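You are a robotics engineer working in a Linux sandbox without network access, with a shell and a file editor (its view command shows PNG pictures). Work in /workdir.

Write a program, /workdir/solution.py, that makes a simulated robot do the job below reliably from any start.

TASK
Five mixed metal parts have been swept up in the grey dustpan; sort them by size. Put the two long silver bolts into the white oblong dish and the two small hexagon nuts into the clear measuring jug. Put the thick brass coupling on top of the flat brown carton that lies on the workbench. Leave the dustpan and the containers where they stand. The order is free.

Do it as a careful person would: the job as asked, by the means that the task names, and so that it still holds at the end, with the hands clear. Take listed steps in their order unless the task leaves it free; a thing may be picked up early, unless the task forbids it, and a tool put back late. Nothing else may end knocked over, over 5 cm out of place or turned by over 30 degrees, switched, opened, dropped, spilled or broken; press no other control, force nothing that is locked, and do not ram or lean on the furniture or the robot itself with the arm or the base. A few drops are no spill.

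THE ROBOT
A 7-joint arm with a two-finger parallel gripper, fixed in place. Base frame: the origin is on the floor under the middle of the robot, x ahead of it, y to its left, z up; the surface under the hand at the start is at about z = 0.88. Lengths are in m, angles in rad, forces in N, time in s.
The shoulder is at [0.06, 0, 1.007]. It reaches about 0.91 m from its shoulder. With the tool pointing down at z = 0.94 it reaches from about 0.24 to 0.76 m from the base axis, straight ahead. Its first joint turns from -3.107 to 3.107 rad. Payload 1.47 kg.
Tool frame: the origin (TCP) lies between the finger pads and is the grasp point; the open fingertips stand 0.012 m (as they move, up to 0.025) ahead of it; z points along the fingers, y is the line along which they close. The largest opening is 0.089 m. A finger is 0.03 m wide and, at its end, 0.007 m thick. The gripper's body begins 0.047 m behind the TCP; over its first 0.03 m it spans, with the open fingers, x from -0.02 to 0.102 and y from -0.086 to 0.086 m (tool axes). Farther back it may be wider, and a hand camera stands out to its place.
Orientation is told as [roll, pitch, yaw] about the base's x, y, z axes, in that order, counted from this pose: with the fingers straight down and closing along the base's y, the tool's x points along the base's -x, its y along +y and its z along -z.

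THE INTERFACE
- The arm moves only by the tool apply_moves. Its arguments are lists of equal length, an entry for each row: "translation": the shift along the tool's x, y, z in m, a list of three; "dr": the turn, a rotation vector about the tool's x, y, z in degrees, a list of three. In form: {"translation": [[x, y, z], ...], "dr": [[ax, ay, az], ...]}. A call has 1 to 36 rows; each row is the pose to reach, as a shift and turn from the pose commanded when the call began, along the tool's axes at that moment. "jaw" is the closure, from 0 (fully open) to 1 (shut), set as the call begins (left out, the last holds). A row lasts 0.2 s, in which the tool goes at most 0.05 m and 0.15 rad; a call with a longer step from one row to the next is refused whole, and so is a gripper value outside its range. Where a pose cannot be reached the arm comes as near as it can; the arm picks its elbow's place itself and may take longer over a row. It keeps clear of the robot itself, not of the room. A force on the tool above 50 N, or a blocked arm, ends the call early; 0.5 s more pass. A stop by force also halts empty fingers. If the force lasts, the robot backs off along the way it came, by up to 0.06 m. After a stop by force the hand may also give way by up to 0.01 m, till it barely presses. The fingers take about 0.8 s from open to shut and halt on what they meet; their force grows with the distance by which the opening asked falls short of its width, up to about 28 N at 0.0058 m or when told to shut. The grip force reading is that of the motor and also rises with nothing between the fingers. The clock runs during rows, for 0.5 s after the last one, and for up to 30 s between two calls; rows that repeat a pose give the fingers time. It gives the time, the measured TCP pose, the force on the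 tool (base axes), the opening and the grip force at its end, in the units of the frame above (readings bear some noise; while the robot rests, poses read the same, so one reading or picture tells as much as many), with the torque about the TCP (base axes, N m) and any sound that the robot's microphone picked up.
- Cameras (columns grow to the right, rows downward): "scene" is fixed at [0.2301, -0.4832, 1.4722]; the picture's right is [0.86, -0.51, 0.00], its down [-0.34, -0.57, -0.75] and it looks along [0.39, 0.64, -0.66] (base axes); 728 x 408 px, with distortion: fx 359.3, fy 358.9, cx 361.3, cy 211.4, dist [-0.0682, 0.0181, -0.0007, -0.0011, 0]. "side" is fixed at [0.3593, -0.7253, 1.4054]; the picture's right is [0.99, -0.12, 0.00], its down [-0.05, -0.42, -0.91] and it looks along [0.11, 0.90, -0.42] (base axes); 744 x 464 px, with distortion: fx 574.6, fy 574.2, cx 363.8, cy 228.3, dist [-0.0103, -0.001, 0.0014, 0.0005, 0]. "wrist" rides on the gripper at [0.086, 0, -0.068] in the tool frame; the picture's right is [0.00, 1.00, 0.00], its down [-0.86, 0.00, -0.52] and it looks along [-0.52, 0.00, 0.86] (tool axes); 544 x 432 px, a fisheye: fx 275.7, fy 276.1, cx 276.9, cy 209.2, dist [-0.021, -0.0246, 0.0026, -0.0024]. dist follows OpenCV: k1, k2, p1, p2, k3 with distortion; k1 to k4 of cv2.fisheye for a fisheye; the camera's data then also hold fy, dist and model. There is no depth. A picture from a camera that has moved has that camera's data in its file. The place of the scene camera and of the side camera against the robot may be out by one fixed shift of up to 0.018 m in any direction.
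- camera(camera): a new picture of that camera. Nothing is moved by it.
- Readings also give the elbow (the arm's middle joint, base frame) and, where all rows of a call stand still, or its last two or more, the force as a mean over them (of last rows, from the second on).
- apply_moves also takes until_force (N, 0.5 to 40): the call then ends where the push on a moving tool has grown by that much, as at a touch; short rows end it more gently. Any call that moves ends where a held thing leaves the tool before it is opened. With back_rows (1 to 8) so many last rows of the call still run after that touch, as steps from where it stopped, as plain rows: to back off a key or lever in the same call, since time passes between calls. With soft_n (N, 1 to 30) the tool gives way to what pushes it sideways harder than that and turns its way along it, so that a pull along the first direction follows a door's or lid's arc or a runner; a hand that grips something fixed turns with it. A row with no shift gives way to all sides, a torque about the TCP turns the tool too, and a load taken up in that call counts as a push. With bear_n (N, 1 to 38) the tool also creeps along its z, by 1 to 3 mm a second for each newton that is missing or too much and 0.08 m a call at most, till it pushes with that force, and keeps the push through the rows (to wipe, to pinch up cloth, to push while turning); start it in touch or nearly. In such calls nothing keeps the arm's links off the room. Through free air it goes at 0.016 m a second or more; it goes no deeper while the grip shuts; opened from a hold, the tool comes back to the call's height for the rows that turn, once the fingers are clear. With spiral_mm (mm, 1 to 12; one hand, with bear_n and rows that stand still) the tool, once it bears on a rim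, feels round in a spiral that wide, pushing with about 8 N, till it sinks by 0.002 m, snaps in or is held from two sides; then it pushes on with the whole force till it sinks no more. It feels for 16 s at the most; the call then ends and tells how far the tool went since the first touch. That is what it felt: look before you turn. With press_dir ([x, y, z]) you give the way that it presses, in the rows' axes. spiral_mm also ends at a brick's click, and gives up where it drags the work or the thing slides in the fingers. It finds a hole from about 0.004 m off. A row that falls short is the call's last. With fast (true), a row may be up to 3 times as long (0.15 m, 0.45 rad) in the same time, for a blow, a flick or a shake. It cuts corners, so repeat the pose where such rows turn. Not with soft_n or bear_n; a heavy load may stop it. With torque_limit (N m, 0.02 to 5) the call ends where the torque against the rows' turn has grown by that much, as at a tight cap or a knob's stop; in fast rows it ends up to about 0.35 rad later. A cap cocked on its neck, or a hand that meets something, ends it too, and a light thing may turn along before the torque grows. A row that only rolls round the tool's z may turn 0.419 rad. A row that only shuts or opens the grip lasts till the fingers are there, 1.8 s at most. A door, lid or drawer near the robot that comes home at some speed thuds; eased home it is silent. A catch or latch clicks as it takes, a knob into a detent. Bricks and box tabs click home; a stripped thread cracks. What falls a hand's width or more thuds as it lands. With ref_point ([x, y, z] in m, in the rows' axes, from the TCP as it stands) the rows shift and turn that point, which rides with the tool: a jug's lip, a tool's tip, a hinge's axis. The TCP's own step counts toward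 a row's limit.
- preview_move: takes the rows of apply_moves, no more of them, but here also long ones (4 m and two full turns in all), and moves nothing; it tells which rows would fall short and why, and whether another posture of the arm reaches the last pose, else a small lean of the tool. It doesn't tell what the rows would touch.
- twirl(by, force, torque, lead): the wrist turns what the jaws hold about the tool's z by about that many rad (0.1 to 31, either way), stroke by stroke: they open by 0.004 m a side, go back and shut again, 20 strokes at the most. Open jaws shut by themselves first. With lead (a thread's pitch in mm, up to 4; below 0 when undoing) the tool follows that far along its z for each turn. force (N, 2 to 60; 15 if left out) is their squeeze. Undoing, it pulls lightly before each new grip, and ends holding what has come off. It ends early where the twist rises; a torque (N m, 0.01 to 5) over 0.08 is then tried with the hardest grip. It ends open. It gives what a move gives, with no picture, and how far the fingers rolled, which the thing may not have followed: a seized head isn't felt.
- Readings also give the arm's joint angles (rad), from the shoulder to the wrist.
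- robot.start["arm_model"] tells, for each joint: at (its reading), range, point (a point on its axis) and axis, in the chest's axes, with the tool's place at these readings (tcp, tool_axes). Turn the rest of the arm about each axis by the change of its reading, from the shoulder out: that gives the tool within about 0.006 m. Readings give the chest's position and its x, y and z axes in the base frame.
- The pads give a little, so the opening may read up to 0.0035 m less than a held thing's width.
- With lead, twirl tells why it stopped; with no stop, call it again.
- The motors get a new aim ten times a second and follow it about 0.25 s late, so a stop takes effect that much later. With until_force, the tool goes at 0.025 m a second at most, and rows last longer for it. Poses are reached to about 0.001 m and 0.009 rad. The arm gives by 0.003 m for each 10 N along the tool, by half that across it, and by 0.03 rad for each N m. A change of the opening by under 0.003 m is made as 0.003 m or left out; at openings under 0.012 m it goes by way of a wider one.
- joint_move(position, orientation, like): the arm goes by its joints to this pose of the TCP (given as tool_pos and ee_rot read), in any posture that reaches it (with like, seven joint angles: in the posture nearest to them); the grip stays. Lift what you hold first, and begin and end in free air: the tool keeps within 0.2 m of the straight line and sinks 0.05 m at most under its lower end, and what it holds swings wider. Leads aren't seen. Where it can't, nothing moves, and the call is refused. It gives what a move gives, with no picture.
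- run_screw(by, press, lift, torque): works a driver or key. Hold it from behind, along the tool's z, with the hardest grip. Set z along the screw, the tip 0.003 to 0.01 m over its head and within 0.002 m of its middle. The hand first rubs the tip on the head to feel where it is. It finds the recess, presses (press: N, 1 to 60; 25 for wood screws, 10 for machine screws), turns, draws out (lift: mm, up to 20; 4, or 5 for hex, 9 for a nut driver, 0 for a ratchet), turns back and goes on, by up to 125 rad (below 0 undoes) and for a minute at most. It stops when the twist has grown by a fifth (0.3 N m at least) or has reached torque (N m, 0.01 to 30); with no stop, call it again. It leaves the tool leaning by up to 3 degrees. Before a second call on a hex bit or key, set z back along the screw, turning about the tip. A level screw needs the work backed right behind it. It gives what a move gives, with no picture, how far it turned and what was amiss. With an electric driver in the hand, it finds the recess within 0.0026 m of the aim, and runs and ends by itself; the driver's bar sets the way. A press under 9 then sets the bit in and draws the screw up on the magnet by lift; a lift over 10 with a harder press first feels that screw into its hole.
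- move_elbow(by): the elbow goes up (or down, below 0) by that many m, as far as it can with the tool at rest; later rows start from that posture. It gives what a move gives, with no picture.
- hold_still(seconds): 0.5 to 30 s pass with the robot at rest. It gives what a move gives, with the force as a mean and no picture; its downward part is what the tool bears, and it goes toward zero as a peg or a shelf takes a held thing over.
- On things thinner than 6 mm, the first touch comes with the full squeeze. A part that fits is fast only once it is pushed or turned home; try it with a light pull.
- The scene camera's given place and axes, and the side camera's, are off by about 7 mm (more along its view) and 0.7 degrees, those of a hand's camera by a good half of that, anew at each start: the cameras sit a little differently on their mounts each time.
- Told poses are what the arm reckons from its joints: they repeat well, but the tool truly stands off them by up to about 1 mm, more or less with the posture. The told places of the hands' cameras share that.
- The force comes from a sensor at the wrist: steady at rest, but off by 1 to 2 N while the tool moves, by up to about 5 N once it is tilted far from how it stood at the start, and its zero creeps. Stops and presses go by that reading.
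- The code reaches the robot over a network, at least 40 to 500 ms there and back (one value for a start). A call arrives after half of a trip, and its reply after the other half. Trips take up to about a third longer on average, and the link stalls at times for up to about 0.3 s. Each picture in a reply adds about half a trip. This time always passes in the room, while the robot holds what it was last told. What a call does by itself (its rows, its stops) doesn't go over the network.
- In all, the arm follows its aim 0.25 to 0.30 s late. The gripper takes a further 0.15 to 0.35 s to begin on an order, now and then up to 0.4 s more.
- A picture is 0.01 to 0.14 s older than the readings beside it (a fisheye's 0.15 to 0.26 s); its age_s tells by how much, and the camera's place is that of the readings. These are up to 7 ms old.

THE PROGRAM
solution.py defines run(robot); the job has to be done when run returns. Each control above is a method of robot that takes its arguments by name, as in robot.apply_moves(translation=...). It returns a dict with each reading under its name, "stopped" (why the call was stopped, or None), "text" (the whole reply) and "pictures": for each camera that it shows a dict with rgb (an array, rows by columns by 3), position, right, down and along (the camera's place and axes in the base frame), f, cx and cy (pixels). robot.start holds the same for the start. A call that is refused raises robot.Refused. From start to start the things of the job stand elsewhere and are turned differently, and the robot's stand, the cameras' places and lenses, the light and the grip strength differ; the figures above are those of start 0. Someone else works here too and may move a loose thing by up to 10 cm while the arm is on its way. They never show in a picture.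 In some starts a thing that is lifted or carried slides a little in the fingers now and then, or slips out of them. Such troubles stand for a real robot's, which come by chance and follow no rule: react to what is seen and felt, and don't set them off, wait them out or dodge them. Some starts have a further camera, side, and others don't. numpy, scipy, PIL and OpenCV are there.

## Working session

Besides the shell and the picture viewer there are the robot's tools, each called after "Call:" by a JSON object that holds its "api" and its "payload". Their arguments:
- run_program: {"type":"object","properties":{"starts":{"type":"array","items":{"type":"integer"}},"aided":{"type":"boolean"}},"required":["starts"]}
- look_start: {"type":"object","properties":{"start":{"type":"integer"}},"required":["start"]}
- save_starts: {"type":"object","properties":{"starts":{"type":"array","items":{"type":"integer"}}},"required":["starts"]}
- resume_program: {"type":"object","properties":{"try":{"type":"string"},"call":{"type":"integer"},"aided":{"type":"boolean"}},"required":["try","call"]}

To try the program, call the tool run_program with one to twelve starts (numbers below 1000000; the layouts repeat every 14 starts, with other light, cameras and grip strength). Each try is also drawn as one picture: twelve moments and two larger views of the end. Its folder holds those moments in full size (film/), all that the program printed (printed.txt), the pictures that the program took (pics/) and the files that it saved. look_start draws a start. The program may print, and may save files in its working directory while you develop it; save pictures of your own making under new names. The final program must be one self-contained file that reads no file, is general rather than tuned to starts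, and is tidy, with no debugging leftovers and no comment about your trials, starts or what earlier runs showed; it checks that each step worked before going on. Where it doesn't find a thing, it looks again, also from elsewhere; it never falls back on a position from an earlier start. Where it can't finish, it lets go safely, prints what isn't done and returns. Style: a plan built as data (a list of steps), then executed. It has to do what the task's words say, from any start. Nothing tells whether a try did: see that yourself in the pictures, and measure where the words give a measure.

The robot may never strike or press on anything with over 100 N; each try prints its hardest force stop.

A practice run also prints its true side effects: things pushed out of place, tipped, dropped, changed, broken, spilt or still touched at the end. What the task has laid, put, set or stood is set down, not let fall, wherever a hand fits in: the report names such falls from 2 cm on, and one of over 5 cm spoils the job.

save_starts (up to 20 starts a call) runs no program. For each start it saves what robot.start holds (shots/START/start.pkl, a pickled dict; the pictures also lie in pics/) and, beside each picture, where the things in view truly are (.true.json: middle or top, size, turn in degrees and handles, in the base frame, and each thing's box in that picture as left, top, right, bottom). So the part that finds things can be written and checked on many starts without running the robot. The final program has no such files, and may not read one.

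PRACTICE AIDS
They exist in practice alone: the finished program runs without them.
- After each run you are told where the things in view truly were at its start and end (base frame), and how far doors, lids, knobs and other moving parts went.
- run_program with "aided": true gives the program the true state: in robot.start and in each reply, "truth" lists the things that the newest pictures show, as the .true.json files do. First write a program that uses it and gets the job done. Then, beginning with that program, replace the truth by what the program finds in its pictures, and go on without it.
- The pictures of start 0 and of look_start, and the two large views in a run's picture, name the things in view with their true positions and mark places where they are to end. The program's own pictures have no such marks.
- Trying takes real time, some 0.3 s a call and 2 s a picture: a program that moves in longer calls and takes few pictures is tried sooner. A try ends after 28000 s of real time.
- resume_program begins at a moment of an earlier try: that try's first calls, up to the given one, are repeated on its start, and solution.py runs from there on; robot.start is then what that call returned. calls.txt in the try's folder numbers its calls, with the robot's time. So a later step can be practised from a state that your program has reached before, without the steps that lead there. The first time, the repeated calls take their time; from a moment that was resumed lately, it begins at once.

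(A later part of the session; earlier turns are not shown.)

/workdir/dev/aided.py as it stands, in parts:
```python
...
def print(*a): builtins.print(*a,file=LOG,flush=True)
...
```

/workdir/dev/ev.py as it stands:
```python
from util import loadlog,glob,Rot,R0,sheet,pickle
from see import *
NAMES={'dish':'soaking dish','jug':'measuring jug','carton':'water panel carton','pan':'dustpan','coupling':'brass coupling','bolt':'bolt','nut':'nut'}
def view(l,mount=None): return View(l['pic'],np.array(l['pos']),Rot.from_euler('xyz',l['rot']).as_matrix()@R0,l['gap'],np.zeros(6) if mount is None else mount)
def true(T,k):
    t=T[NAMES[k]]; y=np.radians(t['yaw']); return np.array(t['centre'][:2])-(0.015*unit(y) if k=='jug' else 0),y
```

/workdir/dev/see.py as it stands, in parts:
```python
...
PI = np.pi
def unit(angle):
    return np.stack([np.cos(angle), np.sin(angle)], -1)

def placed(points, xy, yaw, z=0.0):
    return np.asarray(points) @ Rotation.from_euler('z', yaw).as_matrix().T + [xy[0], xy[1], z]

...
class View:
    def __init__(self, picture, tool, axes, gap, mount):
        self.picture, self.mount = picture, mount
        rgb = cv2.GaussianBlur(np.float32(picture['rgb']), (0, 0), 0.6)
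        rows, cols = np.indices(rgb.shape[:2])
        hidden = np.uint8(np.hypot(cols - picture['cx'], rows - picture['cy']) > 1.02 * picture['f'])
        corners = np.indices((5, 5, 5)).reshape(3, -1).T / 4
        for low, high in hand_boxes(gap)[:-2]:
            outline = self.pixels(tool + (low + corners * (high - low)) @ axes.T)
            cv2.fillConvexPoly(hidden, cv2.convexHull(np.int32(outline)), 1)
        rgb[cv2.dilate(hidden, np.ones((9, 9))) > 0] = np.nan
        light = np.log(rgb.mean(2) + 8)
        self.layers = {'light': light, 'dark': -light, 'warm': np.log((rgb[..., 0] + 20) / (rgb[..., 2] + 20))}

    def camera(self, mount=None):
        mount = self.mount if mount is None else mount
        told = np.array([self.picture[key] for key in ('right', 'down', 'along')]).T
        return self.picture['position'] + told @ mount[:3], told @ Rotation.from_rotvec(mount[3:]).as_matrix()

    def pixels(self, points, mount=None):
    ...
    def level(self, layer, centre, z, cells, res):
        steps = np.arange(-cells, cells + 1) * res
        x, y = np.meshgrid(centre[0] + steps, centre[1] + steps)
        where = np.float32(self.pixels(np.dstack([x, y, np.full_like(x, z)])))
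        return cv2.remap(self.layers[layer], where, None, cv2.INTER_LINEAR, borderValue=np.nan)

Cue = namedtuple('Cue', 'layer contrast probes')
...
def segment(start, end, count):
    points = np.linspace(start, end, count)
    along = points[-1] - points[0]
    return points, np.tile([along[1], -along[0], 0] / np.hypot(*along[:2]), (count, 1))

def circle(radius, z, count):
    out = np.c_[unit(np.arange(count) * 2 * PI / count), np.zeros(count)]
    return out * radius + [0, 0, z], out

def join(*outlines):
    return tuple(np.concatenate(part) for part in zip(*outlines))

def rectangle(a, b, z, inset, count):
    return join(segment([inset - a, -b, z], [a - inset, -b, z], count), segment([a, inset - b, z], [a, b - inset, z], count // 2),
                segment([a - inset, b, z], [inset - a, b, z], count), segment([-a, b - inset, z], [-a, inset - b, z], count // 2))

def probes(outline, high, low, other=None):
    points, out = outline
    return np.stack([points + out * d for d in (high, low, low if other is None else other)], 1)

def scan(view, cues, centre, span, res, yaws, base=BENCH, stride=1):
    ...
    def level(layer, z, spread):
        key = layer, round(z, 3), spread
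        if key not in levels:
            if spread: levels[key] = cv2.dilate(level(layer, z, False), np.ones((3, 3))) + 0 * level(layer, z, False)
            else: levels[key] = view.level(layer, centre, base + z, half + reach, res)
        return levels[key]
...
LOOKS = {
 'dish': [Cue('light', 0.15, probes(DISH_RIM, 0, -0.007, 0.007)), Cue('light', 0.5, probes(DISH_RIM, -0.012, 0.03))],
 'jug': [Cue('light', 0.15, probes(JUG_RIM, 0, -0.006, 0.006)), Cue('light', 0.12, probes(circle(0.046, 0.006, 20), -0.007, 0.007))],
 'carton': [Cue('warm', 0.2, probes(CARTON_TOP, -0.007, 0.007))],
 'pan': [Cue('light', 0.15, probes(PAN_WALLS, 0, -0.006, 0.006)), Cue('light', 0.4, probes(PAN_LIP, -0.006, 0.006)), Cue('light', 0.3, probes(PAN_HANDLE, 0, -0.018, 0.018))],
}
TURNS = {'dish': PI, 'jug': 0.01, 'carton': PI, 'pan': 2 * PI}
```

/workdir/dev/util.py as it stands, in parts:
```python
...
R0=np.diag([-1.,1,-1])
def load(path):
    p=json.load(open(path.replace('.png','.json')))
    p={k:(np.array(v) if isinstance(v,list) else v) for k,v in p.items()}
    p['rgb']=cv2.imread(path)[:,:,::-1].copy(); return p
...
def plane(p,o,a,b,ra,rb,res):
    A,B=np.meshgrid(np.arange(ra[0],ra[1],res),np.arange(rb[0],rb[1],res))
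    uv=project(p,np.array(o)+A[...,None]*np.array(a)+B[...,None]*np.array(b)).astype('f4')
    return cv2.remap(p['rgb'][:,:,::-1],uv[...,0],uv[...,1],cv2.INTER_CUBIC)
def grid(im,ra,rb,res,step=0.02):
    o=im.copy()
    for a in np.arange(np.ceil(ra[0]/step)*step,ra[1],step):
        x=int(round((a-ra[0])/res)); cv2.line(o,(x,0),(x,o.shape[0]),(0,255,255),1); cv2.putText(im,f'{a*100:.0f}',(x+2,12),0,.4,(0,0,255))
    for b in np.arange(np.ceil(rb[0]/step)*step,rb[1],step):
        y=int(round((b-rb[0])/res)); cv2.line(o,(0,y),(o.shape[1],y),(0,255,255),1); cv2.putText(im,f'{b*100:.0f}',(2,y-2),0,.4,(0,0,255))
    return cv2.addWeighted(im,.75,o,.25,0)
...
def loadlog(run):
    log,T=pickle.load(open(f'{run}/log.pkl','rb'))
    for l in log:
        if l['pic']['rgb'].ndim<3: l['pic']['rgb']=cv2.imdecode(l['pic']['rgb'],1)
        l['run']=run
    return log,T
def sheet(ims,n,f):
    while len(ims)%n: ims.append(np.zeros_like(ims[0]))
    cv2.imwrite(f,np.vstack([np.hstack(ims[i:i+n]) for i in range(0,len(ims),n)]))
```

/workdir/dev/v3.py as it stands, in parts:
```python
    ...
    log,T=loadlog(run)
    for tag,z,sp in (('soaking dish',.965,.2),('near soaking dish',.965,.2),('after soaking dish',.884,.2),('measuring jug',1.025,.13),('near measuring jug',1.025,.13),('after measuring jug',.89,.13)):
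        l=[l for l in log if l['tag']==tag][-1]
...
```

View /workdir/dev/a.png

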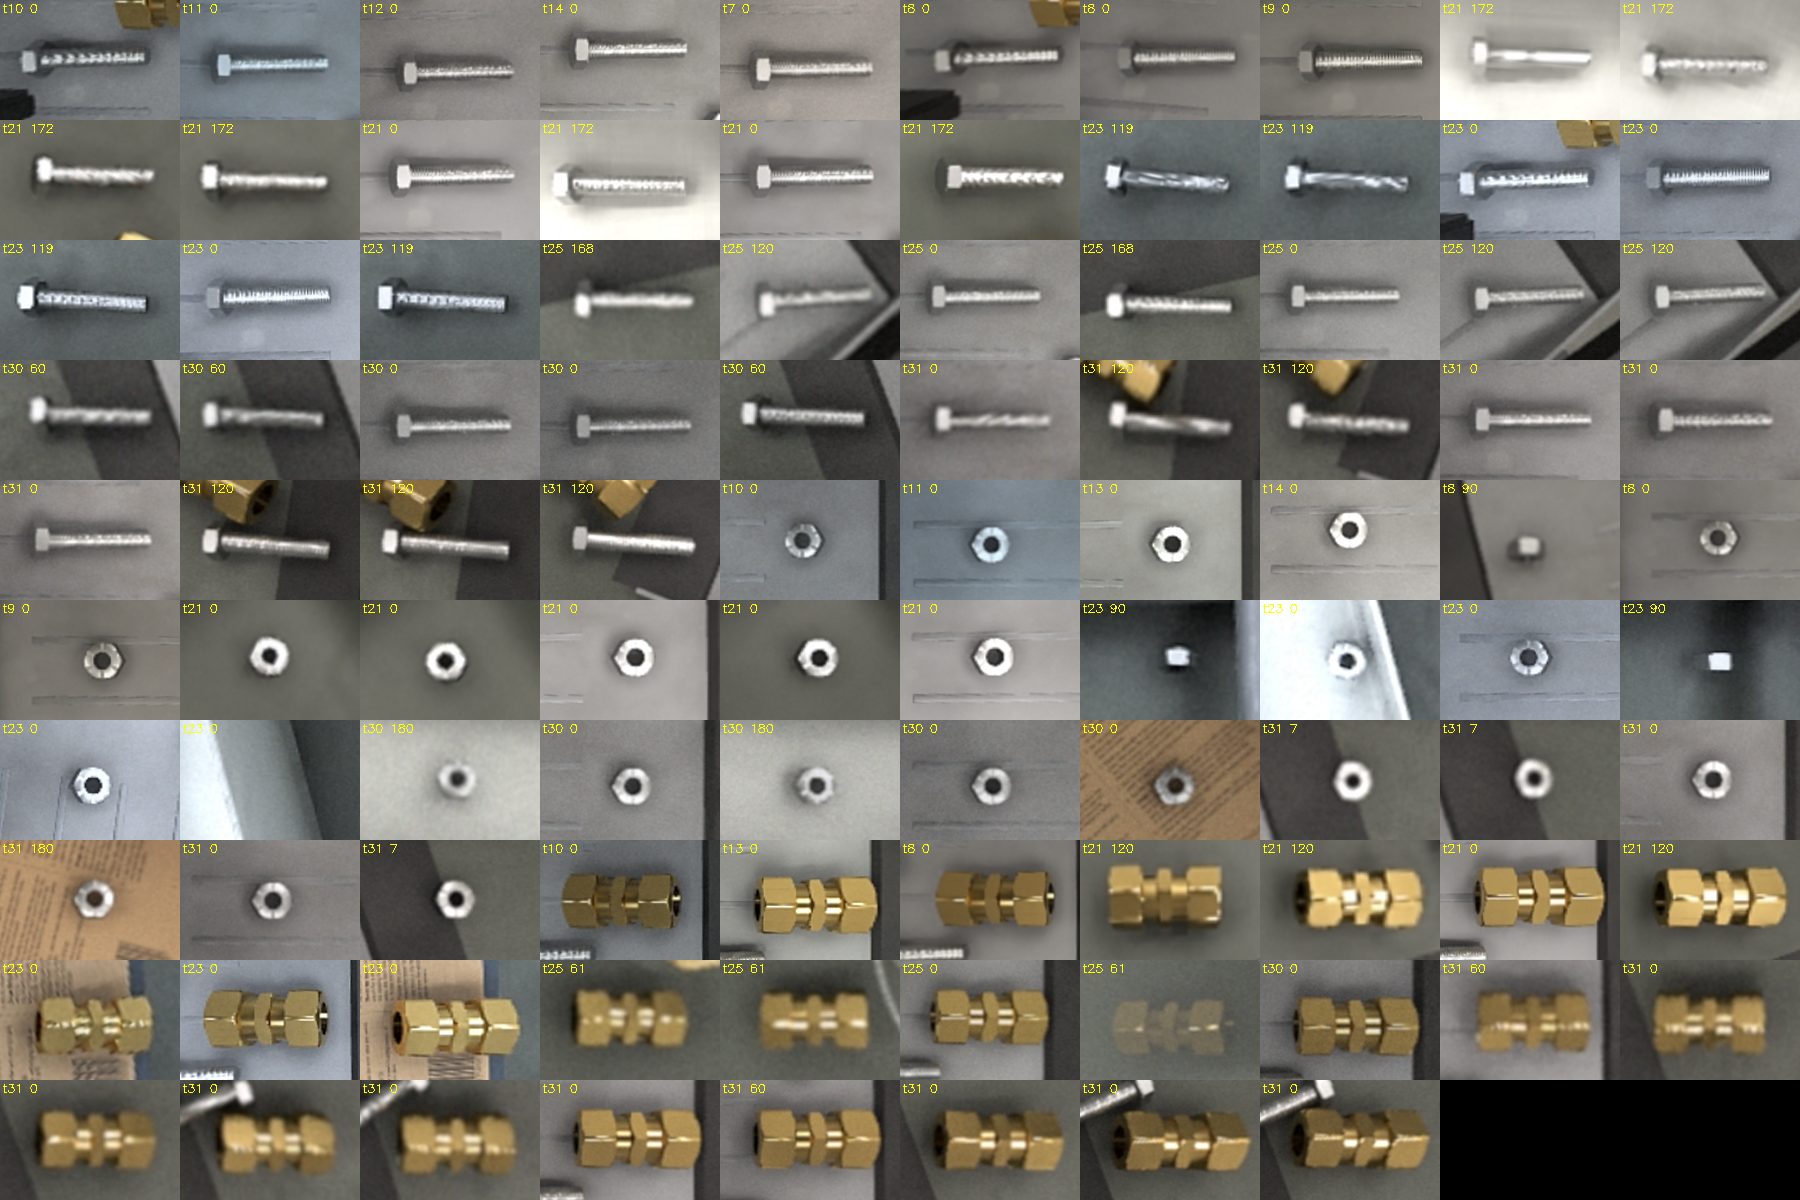

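```bash
cd /workdir/dev && python - <<'E'
s=open('see.py').read()
s=s.replace("""        self.layers = {'light': light, 'dark': -light, 'warm'""","""        slope = np.hypot(*np.gradient(light))
        rough = np.log(cv2.GaussianBlur(slope, (5, 5), 1.2) + 0.02)
        self.layers = {'light': light, 'rough': rough, 'warm'""")
s+='''
SHANK = segment([-0.024, 0, 0.009], [0.024, 0, 0.009], 9)
BOLT_ENDS = join(segment([0.028, -0.002, 0.009], [0.028, 0.002, 0.009], 2), segment([-0.028, 0.002, 0.009], [-0.028, -0.002, 0.009], 2))
RING = circle(0.0064, 0.008, 12)
FACET = circle(0.002, 0.016, 12)
LOOKS.update({
 'bolt': [Cue('light', 0.3, probes(SHANK, 0, -0.006, 0.006)), Cue('rough', 0.8, probes(SHANK, 0, -0.015, 0.015)), Cue('rough', 0.8, probes(BOLT_ENDS, -0.003, 0.008))],
 'nut': [Cue('light', 0.5, probes(RING, 0, -0.0064)), Cue('light', 0.3, probes(RING, 0, 0.004)), Cue('rough', 0.8, probes(RING, -0.002, 0.010))],
 'spot': [Cue('light', 0.3, probes(FACET, 0, 0.006)), Cue('rough', 0.8, probes(FACET, 0.002, 0.016))],
 'coupling': [Cue('warm', 0.6, probes(rectangle(0.026, 0.0145, 0.014, 0.005, 6), -0.004, 0.004))],
})
TURNS.update(bolt=PI, coupling=PI, nut=.01, spot=.01)
'''
open('see.py','w').write(s)
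E
cat > t4.py <<'E'
from ev import *
from util import plane
import time,sys
rows=[]
for run in sorted(glob.glob('../runs/00[678]_*')):
    log,T=loadlog(run)
    for n,l in enumerate(log):
        if l['tag'] not in('pan','search','close') or (run[10]!='8' and n>14): continue
        v=view(l); o,ax=v.camera(); tool=Rot.from_euler('xyz',l['rot']).as_matrix()@R0; c=(l['pos']+tool[:,2]*(l['pos'][2]-.885)/-tool[2,2])[:2]
        for k in ('bolt','nut','spot','coupling'):
            span=.06 if l['tag']=='close' else .16
            fs=scan(v,LOOKS[k],c,span,.001,np.arange(0,TURNS[k],.13),base=.882,stride=2 if k in('bolt','coupling') else 1)
            ts=[t for t in l['truth'] if t['name'] in('bolt','nut','brass coupling')]
            mine=[t for t in ts if t['name']==NAMES.get(k,'nut') and (t['name']!='nut' or (k=='spot')==(45<t['tilt']<135))]
            for t in mine:
                if abs(np.array(t['centre'][:2])-c).max()<span-.015 and .885<t['centre'][2]<.91 and np.isfinite(v.level('light',t['centre'],t['centre'][2],10,.002)).all():
                    g=[f for f in fs if np.linalg.norm(f.xy-t['centre'][:2])<.016]
                    rows.append((k,1,g[0].score if g else 0,run,n,l['tag'],t['centre'][:2]))
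            b=[f for f in fs if all(np.linalg.norm(f.xy-t['centre'][:2])>(.04 if k=='spot' or t in mine else .0 if k!='nut' or t['name']!='nut' else .03) for t in ts)]
            if b: rows.append((k,0,b[0].score,run,n,l['tag'],b[0].xy))
pickle.dump(rows,open('rows.pkl','wb'))
ims=[]
for k in ('bolt','nut','spot','coupling'):
    for good in (1,0):
        R=sorted([r for r in rows if r[:2]==(k,good)],key=lambda r:r[2]*(1 if good else -1))
        print(k,good,len(R),np.round(np.percentile([r[2] for r in R],[0,5,25,50,75,95,100]),2))
        for r in (R*12)[:12]:
            l=loadlog(r[3])[0][r[4]]; im=plane(l['pic'],np.r_[r[6],.89],[1,0,0],[0,-1,0],(-.05,.05),(-.05,.05),.0007)[:140,:140].copy(); cv2.putText(im,f'{k}{good} {r[2]:.2f} {r[5]}',(1,12),0,.38,(0,255,255)); ims.append(im)
sheet(ims,12,'a.png')
E
time python t4.py
```

```text
bolt 1 209 [0.71 0.86 0.91 0.95 0.97 0.98 0.99]
bolt 0 202 [0.42 0.55 0.67 0.8  0.85 0.87 0.9 ]
nut 1 203 [0.   0.86 0.91 0.95 0.96 0.98 0.98]
nut 0 197 [0.26 0.47 0.54 0.58 0.61 0.64 0.69]
spot 1 4 [0.88 0.89 0.94 0.96 0.98 0.98 0.99]
spot 0 195 [0.28 0.42 0.57 0.78 0.81 0.86 0.91]
coupling 1 86 [0.27 0.6  0.63 0.67 0.71 0.72 0.73]
coupling 0 16 [0.27 0.27 0.28 0.35 0.38 0.75 0.77]
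real	1m0.646s
user	0m59.822s
sys	0m1.690s
```

View /workdir/dev/a.png

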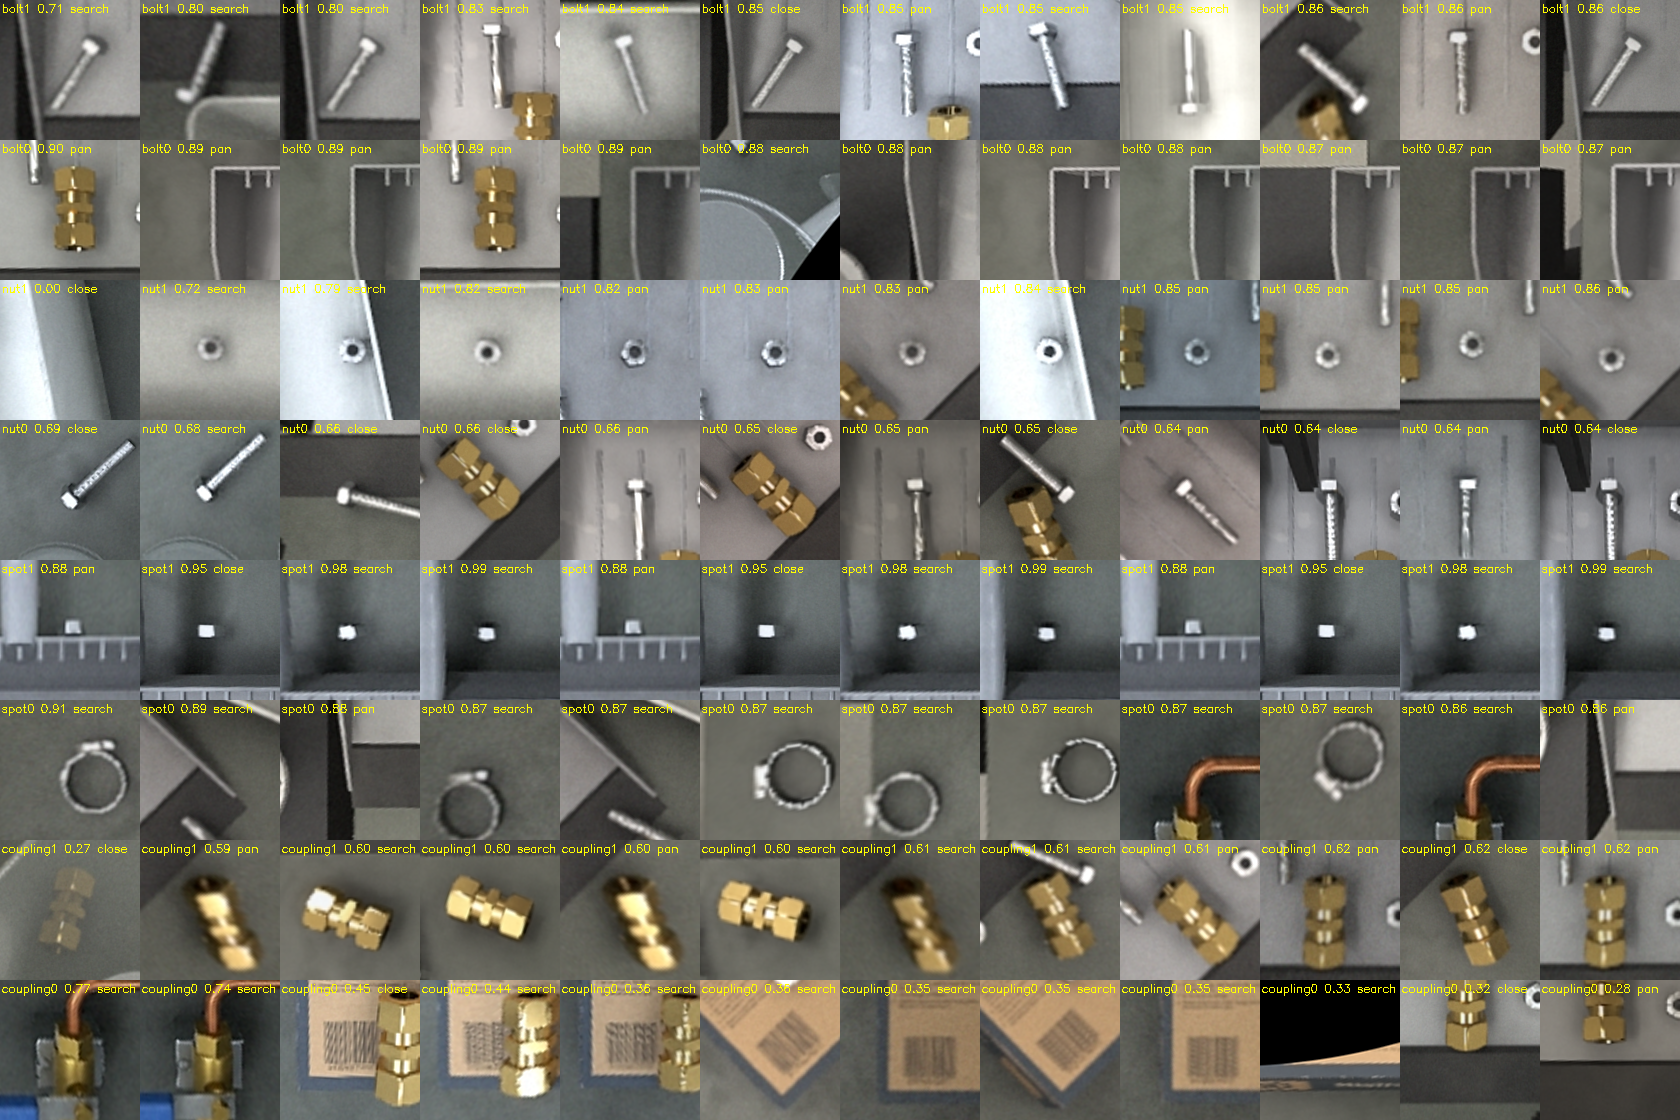

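```bash
cd /workdir/dev && python - <<'E'
s=open('see.py').read()
s=s.replace("light = np.log(rgb.mean(2) + 8)","light = np.log(rgb.min(2) + 8)")
s=s.replace("Cue('rough', 0.8, probes(BOLT_ENDS, -0.003, 0.008))]","Cue('rough', 0.8, probes(BOLT_ENDS, -0.003, 0.008)), Cue('light', 0.2, probes(BOLT_ENDS, -0.005, 0.003))]")
s=s.replace("'coupling': [Cue('warm', 0.6,","'coupling': [Cue('warm', 0.4,")
open('see.py','w').write(s)
E
cat > t5.py <<'E'
from ev import *
H={'nut':.008,'bolt':.009,'coupling':.014}; SIG={'nut':.7,'bolt':2.5,'coupling':1.5}; N={'nut':2,'bolt':2,'coupling':1}
def apart(fs,d=.03):
    o=[]
    for f in fs:
        if all(np.linalg.norm(f.xy-g.xy)>d for g in o): o.append(f)
    return o
M={};E={}
for run in sorted(glob.glob('../runs/00[678]_*')):
    log,T=loadlog(run); mount=np.zeros(6)
    L=[l for l in log if l['tag']=='pan'][:2]; vs=[view(l,mount) for l in L]
    xy,yaw=true({t['name']:t for t in L[0]['truth']},'pan'); c=xy+.055*unit(yaw)
    obs=[];P=[]
    for k in N:
        a,b=[apart(scan(v,LOOKS[k],c,.08,.001,np.arange(0,TURNS[k],.1),base=.8835))[:N[k]] for v in vs]
        for f in a:
            g=min(b,key=lambda g:np.linalg.norm(g.xy-f.xy))
            if np.linalg.norm(g.xy-f.xy)<.035:
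                for v,h in zip(vs,(f,g)): obs.append((len(P),v,v.pixels(np.r_[h.xy,.8835+H[k]]),k))
                P.append((f.xy+g.xy)/2)
    def res(x): return np.r_[x[:3]/.004,x[3:6]/.007,np.concatenate([(v.pixels(np.r_[x[6+2*i:8+2*i],.8835+H[k]],x[:6])-uv)/SIG[k] for i,v,uv,k in obs])]
    r=least_squares(res,np.r_[mount,np.ravel(P)],loss='soft_l1',x_scale=.01)
    s=f'{run[8:]} {len(P)} {np.round(r.x[:6]*1000,1)} cost {r.cost:.1f} '
    for m in (np.zeros(6),r.x[:6]):
        er=[]
        for l in log:
            if l['tag']!='close': continue
            for k in N:
                for t in l['truth']:
                    if t['name']==NAMES[k] and np.linalg.norm(np.subtract(t['centre'],l['pos'])[:2])<.033 and t['tilt']==0 and .886<t['centre'][2]<.9:
                        f=scan(view(l,m),LOOKS[k],np.array(t['centre'][:2]),.015,.001,np.arange(0,TURNS[k],.05),base=.8835)
                        if f: d=(f[0].xy-t['centre'][:2]); a=np.radians(t['yaw']); er.append(np.linalg.norm(d)); E.setdefault((k,m.any()),[]).append([d@unit(a)*1000,d@unit(a+PI/2)*1000,np.degrees((f[0].yaw-a+PI/2)%PI-PI/2),f[0].score])
        s+=f'| {np.mean(er)*1000:.1f} {np.max(er)*1000:.1f}'
    print(s); M[run]=r.x[:6]
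for k,e in E.items(): print(k,np.round(np.mean(e,0),2),np.round(np.std(e,0),2),np.round(np.abs(e).max(0),1),np.min(e,0)[3])
pickle.dump(M,open('mounts.pkl','wb'))
E
time python t5.py
```

```text
006_start1 5 [ 3.1 -1.6 -0.2  1.2  2.2  0.5] cost 2.7 | 5.3 8.2| 2.4 4.5
006_start2 5 [ 1.4 -2.4 -0.5  2.1  1.2  0.3] cost 1.3 | 3.4 5.4| 1.8 2.2
006_start3 5 [-2.9  1.9  0.5 -2.1 -2.1 -0.5] cost 2.2 | 5.2 6.3| 2.0 4.1
006_start4 5 [ 8.1  0.5  0.3 -0.8  3.4  0.8] cost 4.1 | 9.7 10.8| 2.1 5.0
006_start5 5 [ 1.4  4.1  0.9 -3.3  1.3  0.4] cost 1.8 | 5.7 7.1| 1.8 2.2
006_start6 5 [-2.2 -0.7 -0.1  0.4 -1.7 -0.4] cost 1.9 | 3.2 5.8| 1.9 5.0
007_start10 5 [ 0.5 -2.1 -0.3  1.4  0.7  0.3] cost 3.0 | 2.1 5.0| 2.2 3.6
007_start11 5 [ 2.4  0.2  0.2 -0.5  2.   0.5] cost 2.9 | 2.5 2.8| 1.6 3.0
007_start12 5 [ 4.4 -0.9 -0.1  0.5  2.8  0.7] cost 1.6 | 6.6 7.8| 2.1 4.1
007_start13 5 [ 0.4  0.3  0.2 -0.7  0.5  0.1] cost 4.2 | 2.6 3.6| 1.9 4.5
007_start14 5 [-4.7  2.   0.6 -2.1 -2.7 -0.6] cost 1.9 | 5.9 6.7| 1.3 3.2
007_start7 5 [ 4.9  1.   0.4 -1.3  3.   0.7] cost 1.9 | 6.1 10.8| 3.6 11.0
007_start8 5 [-0.5  3.2  0.8 -3.  -0.3 -0. ] cost 2.7 | 5.5 7.1| 2.4 4.2
007_start9 5 [-0.2  6.7  1.1 -3.8 -0.   0. ] cost 3.3 | 7.7 12.0| 3.0 5.1
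008_start21 5 [-1.6 -0.5 -0.   0.2 -1.2 -0.2] cost 5.6 | 2.6 3.6| 2.0 3.2
008_start23 5 [ 1.2  0.4  0.2 -0.7  1.1  0.3] cost 1.3 | 2.0 3.2| 2.6 5.1
008_start25 4 [-1.2  2.4  0.6 -2.4 -1.  -0.2] cost 1.0 | 3.6 5.4| 1.7 2.2
008_start30 5 [ 1.8 -0.8 -0.1  0.6  1.6  0.4] cost 0.9 | 3.3 4.5| 1.9 3.0
008_start31 5 [ 0.1 -0.5 -0.1  0.5  0.1  0.1] cost 0.9 | 3.4 10.6| 3.1 9.2
('coupling', np.False_) [0.64 0.6  1.41 0.79] [4.68 3.78 3.7  0.04] [10.6 10.   6.5  0.9] 0.7324669361114502
('bolt', np.False_) [0.14 0.55 1.37 0.87] [3.88 3.87 1.63 0.03] [12.  10.   4.5  0.9] 0.8080666065216064
('nut', np.False_) [  0.4   -0.48 -65.65   0.96] [2.780e+00 3.870e+00 5.046e+01 3.000e-02] [ 7.   9.4 90.   1. ] 0.890387237071991
('coupling', np.True_) [ 1.02 -0.24  0.81  0.79] [4.08 1.01 3.84 0.03] [11.   2.1  6.5  0.8] 0.7308483123779297
('bolt', np.True_) [-0.03  0.06  1.37  0.87] [2.24 1.17 1.44 0.03] [5.  3.  5.3 0.9] 0.8082618713378906
('nut', np.True_) [  0.24  -0.29 -65.65   0.96] [9.300e-01 9.400e-01 5.046e+01 3.000e-02] [ 2.  3. 90.  1.] 0.8940215110778809
real	0m31.049s
user	0m30.625s
sys	0m0.400s
```

```bash
cd /workdir/dev && cat > t6.py <<'E'
from ev import *
from util import grid
M=pickle.load(open('mounts.pkl','rb')); acc={}
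def samp(v,xy,yaw,z,ra,rb,res,layer='light'):
    A,B=np.meshgrid(np.arange(*ra,res),np.arange(*rb,res)); P=placed(np.dstack([A,B,0*A]).reshape(-1,3),xy,yaw,z).reshape(*A.shape,3)
    return cv2.remap(v.layers[layer],np.float32(v.pixels(P)),None,cv2.INTER_LINEAR,borderValue=np.nan)
C=[('pan',('pan',),.935),('pan',('pan',),.884),('pan',('pan',),.905),('dish',('after soaking dish',),.965),('jug',('after measuring jug','measuring jug'),1.025),('jug',('after measuring jug','measuring jug'),.886),('carton',('survey',),.93),('pan',('pan',),.942),('dish',('after soaking dish',),.884)]
for run,m in M.items():
    if run[10]=='8': continue
    log,T=loadlog(run)
    for l in log:
        TT={t['name']:t for t in l['truth']}
        for c in C:
            if l['tag'] in c[1] and NAMES[c[0]] in TT:
                s=.1 if c[0]=='jug' else .2
                im=samp(view(l,m),*true(TT,c[0]),c[2],(-s,s-1e-6),(-s*.75,s*.75-1e-6),s/300,'warm' if c[0]=='carton' else 'light')
                if np.isfinite(im).mean()>.6: acc.setdefault(c,[]).append(im-np.nanmean(im))
ims=[]
for c in C:
    s=.1 if c[0]=='jug' else .2
    a=np.nan_to_num(np.nanmean(acc[c],0)); a=cv2.cvtColor(cv2.normalize(a,None,0,255,cv2.NORM_MINMAX).astype('u1'),cv2.COLOR_GRAY2BGR)
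    a=grid(a,(-s,s),(-s*.75,s*.75),s/300); cv2.putText(a,f'{c[0]} {c[2]}',(250,440),0,.6,(0,255,0)); ims.append(a)
sheet(ims,3,'a.png')
E
python t6.py 2>&1 | tail -3
```

```text
/workdir/dev/t6.py:21: RuntimeWarning: Mean of empty slice
  a=np.nan_to_num(np.nanmean(acc[c],0)); a=cv2.cvtColor(cv2.normalize(a,None,0,255,cv2.NORM_MINMAX).astype('u1'),cv2.COLOR_GRAY2BGR)
```

View /workdir/dev/a.png

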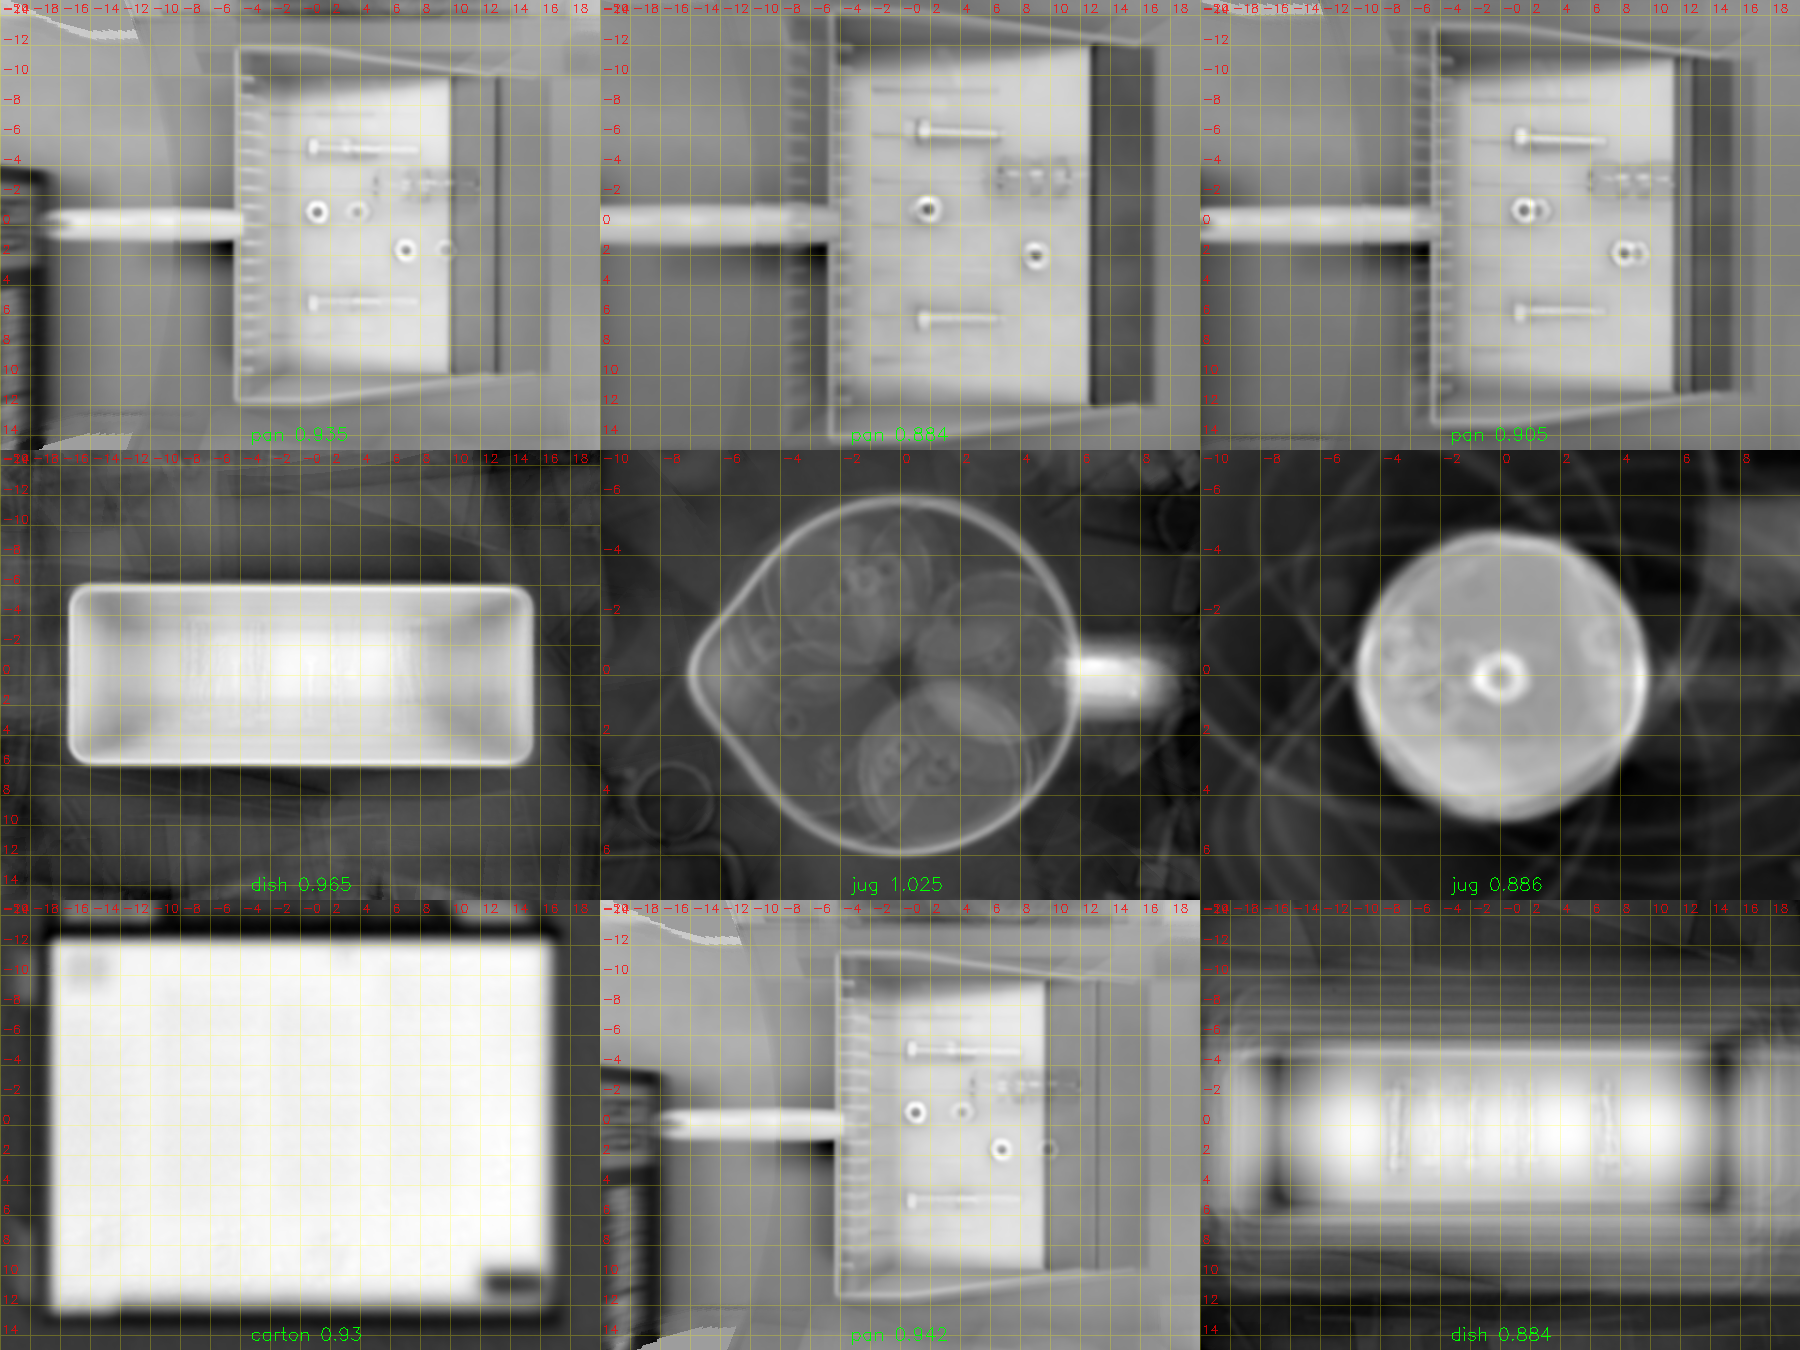

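```bash
cd /workdir/dev && cat > t7.py <<'E'
from ev import *
import json
from util import load,back,rays
names=set()
for s in range(14):
    T={}
    for f in glob.glob(f'../shots/{s}/pics/*.true.json'):
        d=json.load(open(f)); d=d if isinstance(d,list) else d.get('things',d)
        for t in d: T[t['name']]=t; names.add(t['name'])
    r=glob.glob(f'../runs/00[567]_start{s}')[0]; log,_=loadlog(r)
    for l in log[:4]:
        for t in l['truth']: T[t['name']]=t
    o=''
    for k in ('pan','jug','dish','carton'):
        xy,y=true(T,k); d=xy-[.06,0]; o+=f' {k} r{np.hypot(*d):.2f} az{np.degrees(np.arctan2(d[1],d[0])):4.0f} y{np.degrees(y):4.0f} |'
    print(s,o,T['hose clip']['centre'])
print(names)
ims=[]
for s in (1,5,7,8,9,13):
    p=glob.glob(f'../runs/00[567]_start{s}/film/*'); p.sort(); print(len(p),p[-3:])
E
python t7.py
```

```text
0  pan r0.35 az  27 y -90 | jug r0.55 az -22 y -78 | dish r0.63 az  13 y-133 | carton r0.69 az  50 y   0 | [0.271, -0.13, 0.886]
1  pan r0.37 az  11 y -90 | jug r0.48 az -32 y  -7 | dish r0.70 az  -6 y -70 | carton r0.66 az  42 y   0 | [0.32, -0.219, 0.886]
2  pan r0.41 az  28 y -90 | jug r0.42 az -47 y-166 | dish r0.57 az  -8 y   0 | carton r0.75 az  49 y   0 | [0.32, -0.096, 0.886]
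3  pan r0.49 az  76 y -45 | jug r0.40 az  17 y-116 | dish r0.68 az  49 y -23 | carton r0.83 az  94 y  45 | [0.31, 0.197, 0.886]
4  pan r0.36 az   4 y -90 | jug r0.51 az -53 y  92 | dish r0.71 az  -9 y  40 | carton r0.63 az  39 y   0 | [0.32, -0.263, 0.886]
5  pan r0.49 az  19 y -90 | jug r0.52 az -37 y -11 | dish r0.71 az  12 y  96 | carton r0.79 az  42 y   0 | [0.42, -0.13, 0.886]
6  pan r0.44 az  75 y -45 | jug r0.45 az  -5 y  97 | dish r0.75 az  40 y-142 | carton r0.78 az  94 y  45 | [0.305, 0.147, 0.886]
7  pan r0.44 az  21 y -90 | jug r0.59 az -46 y -71 | dish r0.63 az  -2 y -88 | carton r0.76 az  44 y   0 | [0.37, -0.131, 0.886]
8  pan r0.31 az  -2 y -90 | jug r0.60 az -53 y -13 | dish r0.68 az -10 y -96 | carton r0.57 az  40 y   0 | [0.27, -0.296, 0.886]
9  pan r0.36 az   1 y -90 | jug r0.54 az -44 y  36 | dish r0.61 az  -8 y 101 | carton r0.62 az  38 y   0 | [0.32, -0.279, 0.886]
10  pan r0.36 az   1 y -90 | jug r0.55 az -33 y-174 | dish r0.69 az -15 y  87 | carton r0.62 az  37 y   0 | [0.32, -0.284, 0.886]
11  pan r0.34 az  19 y -90 | jug r0.47 az -21 y   7 | dish r0.64 az  15 y  19 | carton r0.66 az  47 y   0 | [0.278, -0.18, 0.886]
12  pan r0.39 az  24 y -90 | jug r0.44 az -19 y  80 | dish r0.68 az  -8 y  -8 | carton r0.72 az  47 y   0 | [0.315, -0.13, 0.886]
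13  pan r0.52 az  18 y -90 | jug r0.49 az -39 y 162 | dish r0.76 az  10 y-101 | carton r0.82 az  40 y   0 | [0.453, -0.13, 0.886]
{'power switch', 'humidity dial', 'water valve lever', 'carton flap', 'hose clip', 'dustpan', 'water panel carton', 'nut', 'tuck tongue', 'blower switch', 'brass coupling', 'soaking dish', 'measuring jug', 'bolt'}
12 ['../runs/006_start1/film/09_159s.png', '../runs/006_start1/film/10_189s.png', '../runs/006_start1/film/11_209s.png']
12 ['../runs/006_start5/film/09_160s.png', '../runs/006_start5/film/10_192s.png', '../runs/006_start5/film/11_204s.png']
12 ['../runs/007_start7/film/09_132s.png', '../runs/007_start7/film/10_158s.png', '../runs/007_start7/film/11_170s.png']
12 ['../runs/007_start8/film/09_198s.png', '../runs/007_start8/film/10_242s.png', '../runs/007_start8/film/11_284s.png']
12 ['../runs/007_start9/film/09_143s.png', '../runs/007_start9/film/10_172s.png', '../runs/007_start9/film/11_190s.png']
12 ['../runs/007_start13/film/09_147s.png', '../runs/007_start13/film/10_176s.png', '../runs/007_start13/film/11_193s.png']
```

```bash
cd /workdir/dev && cat > t8.py <<'E'
from ev import *
for s in range(14):
    r=glob.glob(f'../runs/00[567]_start{s}')[0]; log,T=loadlog(r)
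    o=''
    for k in ('humidity dial','power switch','blower switch','water valve lever'):
        if k in T:
            c=np.array(T[k]['centre']); d=c[:2]-[.06,0]; o+=f' {k[:5]} {c} r{np.hypot(*d):.2f} az{np.degrees(np.arctan2(d[1],d[0])):4.0f}|'
    if 'power switch' in T: o+=f" jug-switch {np.linalg.norm(true(T,'jug')[0]-T['power switch']['centre'][:2]):.2f} dish {np.linalg.norm(true(T,'dish')[0]-T['power switch']['centre'][:2]):.2f}"
    print(s,o)
print(T['water valve lever'])
E
python t8.py
```

```text
0  humid [ 0.665 -0.435  1.228] r0.75 az -36| power [ 0.664 -0.395  1.126] r0.72 az -33| blowe [ 0.664 -0.475  1.126] r0.77 az -38| water [ 0.556 -0.425  0.945] r0.65 az -41| jug-switch 0.22 dish 0.53
1  humid [ 0.665 -0.435  1.228] r0.75 az -36| power [ 0.664 -0.395  1.126] r0.72 az -33| blowe [ 0.664 -0.475  1.126] r0.77 az -38| water [ 0.556 -0.425  0.945] r0.65 az -41| jug-switch 0.24 dish 0.33
2  humid [ 0.665 -0.435  1.228] r0.75 az -36| power [ 0.664 -0.395  1.126] r0.72 az -33| blowe [ 0.664 -0.475  1.126] r0.77 az -38| water [ 0.556 -0.425  0.945] r0.65 az -41| jug-switch 0.33 dish 0.32
3  humid [0.742 0.198 1.228] r0.71 az  16| power [0.714 0.226 1.126] r0.69 az  19| blowe [0.77  0.169 1.126] r0.73 az  13| water [0.658 0.128 0.945] r0.61 az  12| jug-switch 0.30 dish 0.36
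4  humid [ 0.665 -0.435  1.228] r0.75 az -36| power [ 0.664 -0.395  1.126] r0.72 az -33| blowe [ 0.664 -0.475  1.126] r0.77 az -38| water [ 0.556 -0.425  0.945] r0.65 az -41| jug-switch 0.30 dish 0.30
5  humid [ 0.665 -0.435  1.228] r0.75 az -36| power [ 0.664 -0.395  1.126] r0.72 az -33| blowe [ 0.664 -0.475  1.126] r0.77 az -38| water [ 0.556 -0.425  0.945] r0.65 az -41| jug-switch 0.21 dish 0.55
6  humid [0.742 0.198 1.228] r0.71 az  16| power [0.714 0.226 1.126] r0.69 az  19| blowe [0.77  0.169 1.126] r0.73 az  13| water [0.658 0.128 0.945] r0.61 az  12| jug-switch 0.34 dish 0.27
7  humid [ 0.715 -0.485  1.228] r0.82 az -37| power [ 0.714 -0.445  1.126] r0.79 az -34| blowe [ 0.714 -0.525  1.126] r0.84 az -39| water [ 0.606 -0.475  0.945] r0.72 az -41| jug-switch 0.25 dish 0.42
8  humid [ 0.615 -0.435  1.228] r0.71 az -38| power [ 0.614 -0.395  1.126] r0.68 az -35| blowe [ 0.614 -0.475  1.126] r0.73 az -41| water [ 0.506 -0.425  0.945] r0.62 az -44| jug-switch 0.21 dish 0.31
9  humid [ 0.665 -0.435  1.228] r0.75 az -36| power [ 0.664 -0.395  1.126] r0.72 az -33| blowe [ 0.664 -0.475  1.126] r0.77 az -38| water [ 0.556 -0.425  0.945] r0.65 az -41| jug-switch 0.21 dish 0.31
10  humid [ 0.665 -0.485  1.228] r0.78 az -39| power [ 0.664 -0.445  1.126] r0.75 az -36| blowe [ 0.664 -0.525  1.126] r0.80 az -41| water [ 0.556 -0.475  0.945] r0.69 az -44| jug-switch 0.20 dish 0.27
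11  humid [ 0.665 -0.485  1.228] r0.78 az -39| power [ 0.664 -0.445  1.126] r0.75 az -36| blowe [ 0.664 -0.525  1.126] r0.80 az -41| water [ 0.556 -0.475  0.945] r0.69 az -44| jug-switch 0.32 dish 0.61
12  humid [ 0.615 -0.435  1.228] r0.71 az -38| power [ 0.614 -0.395  1.126] r0.68 az -35| blowe [ 0.614 -0.475  1.126] r0.73 az -41| water [ 0.506 -0.425  0.945] r0.62 az -44| jug-switch 0.29 dish 0.32
13  humid [ 0.665 -0.435  1.228] r0.75 az -36| power [ 0.664 -0.395  1.126] r0.72 az -33| blowe [ 0.664 -0.475  1.126] r0.77 az -38| water [ 0.556 -0.425  0.945] r0.65 az -41| jug-switch 0.24 dish 0.55
{'name': 'water valve lever', 'centre': [0.556, -0.425, 0.945], 'handles': [[0.544, -0.425, 0.946]], 'moves': 'turns', 'axis': [0.0, 0.0, 1.0], 'pivot': [0.6, -0.425, 0.94], 'now': 0.0, 'shut_open': [0.0, 90.0]}
```

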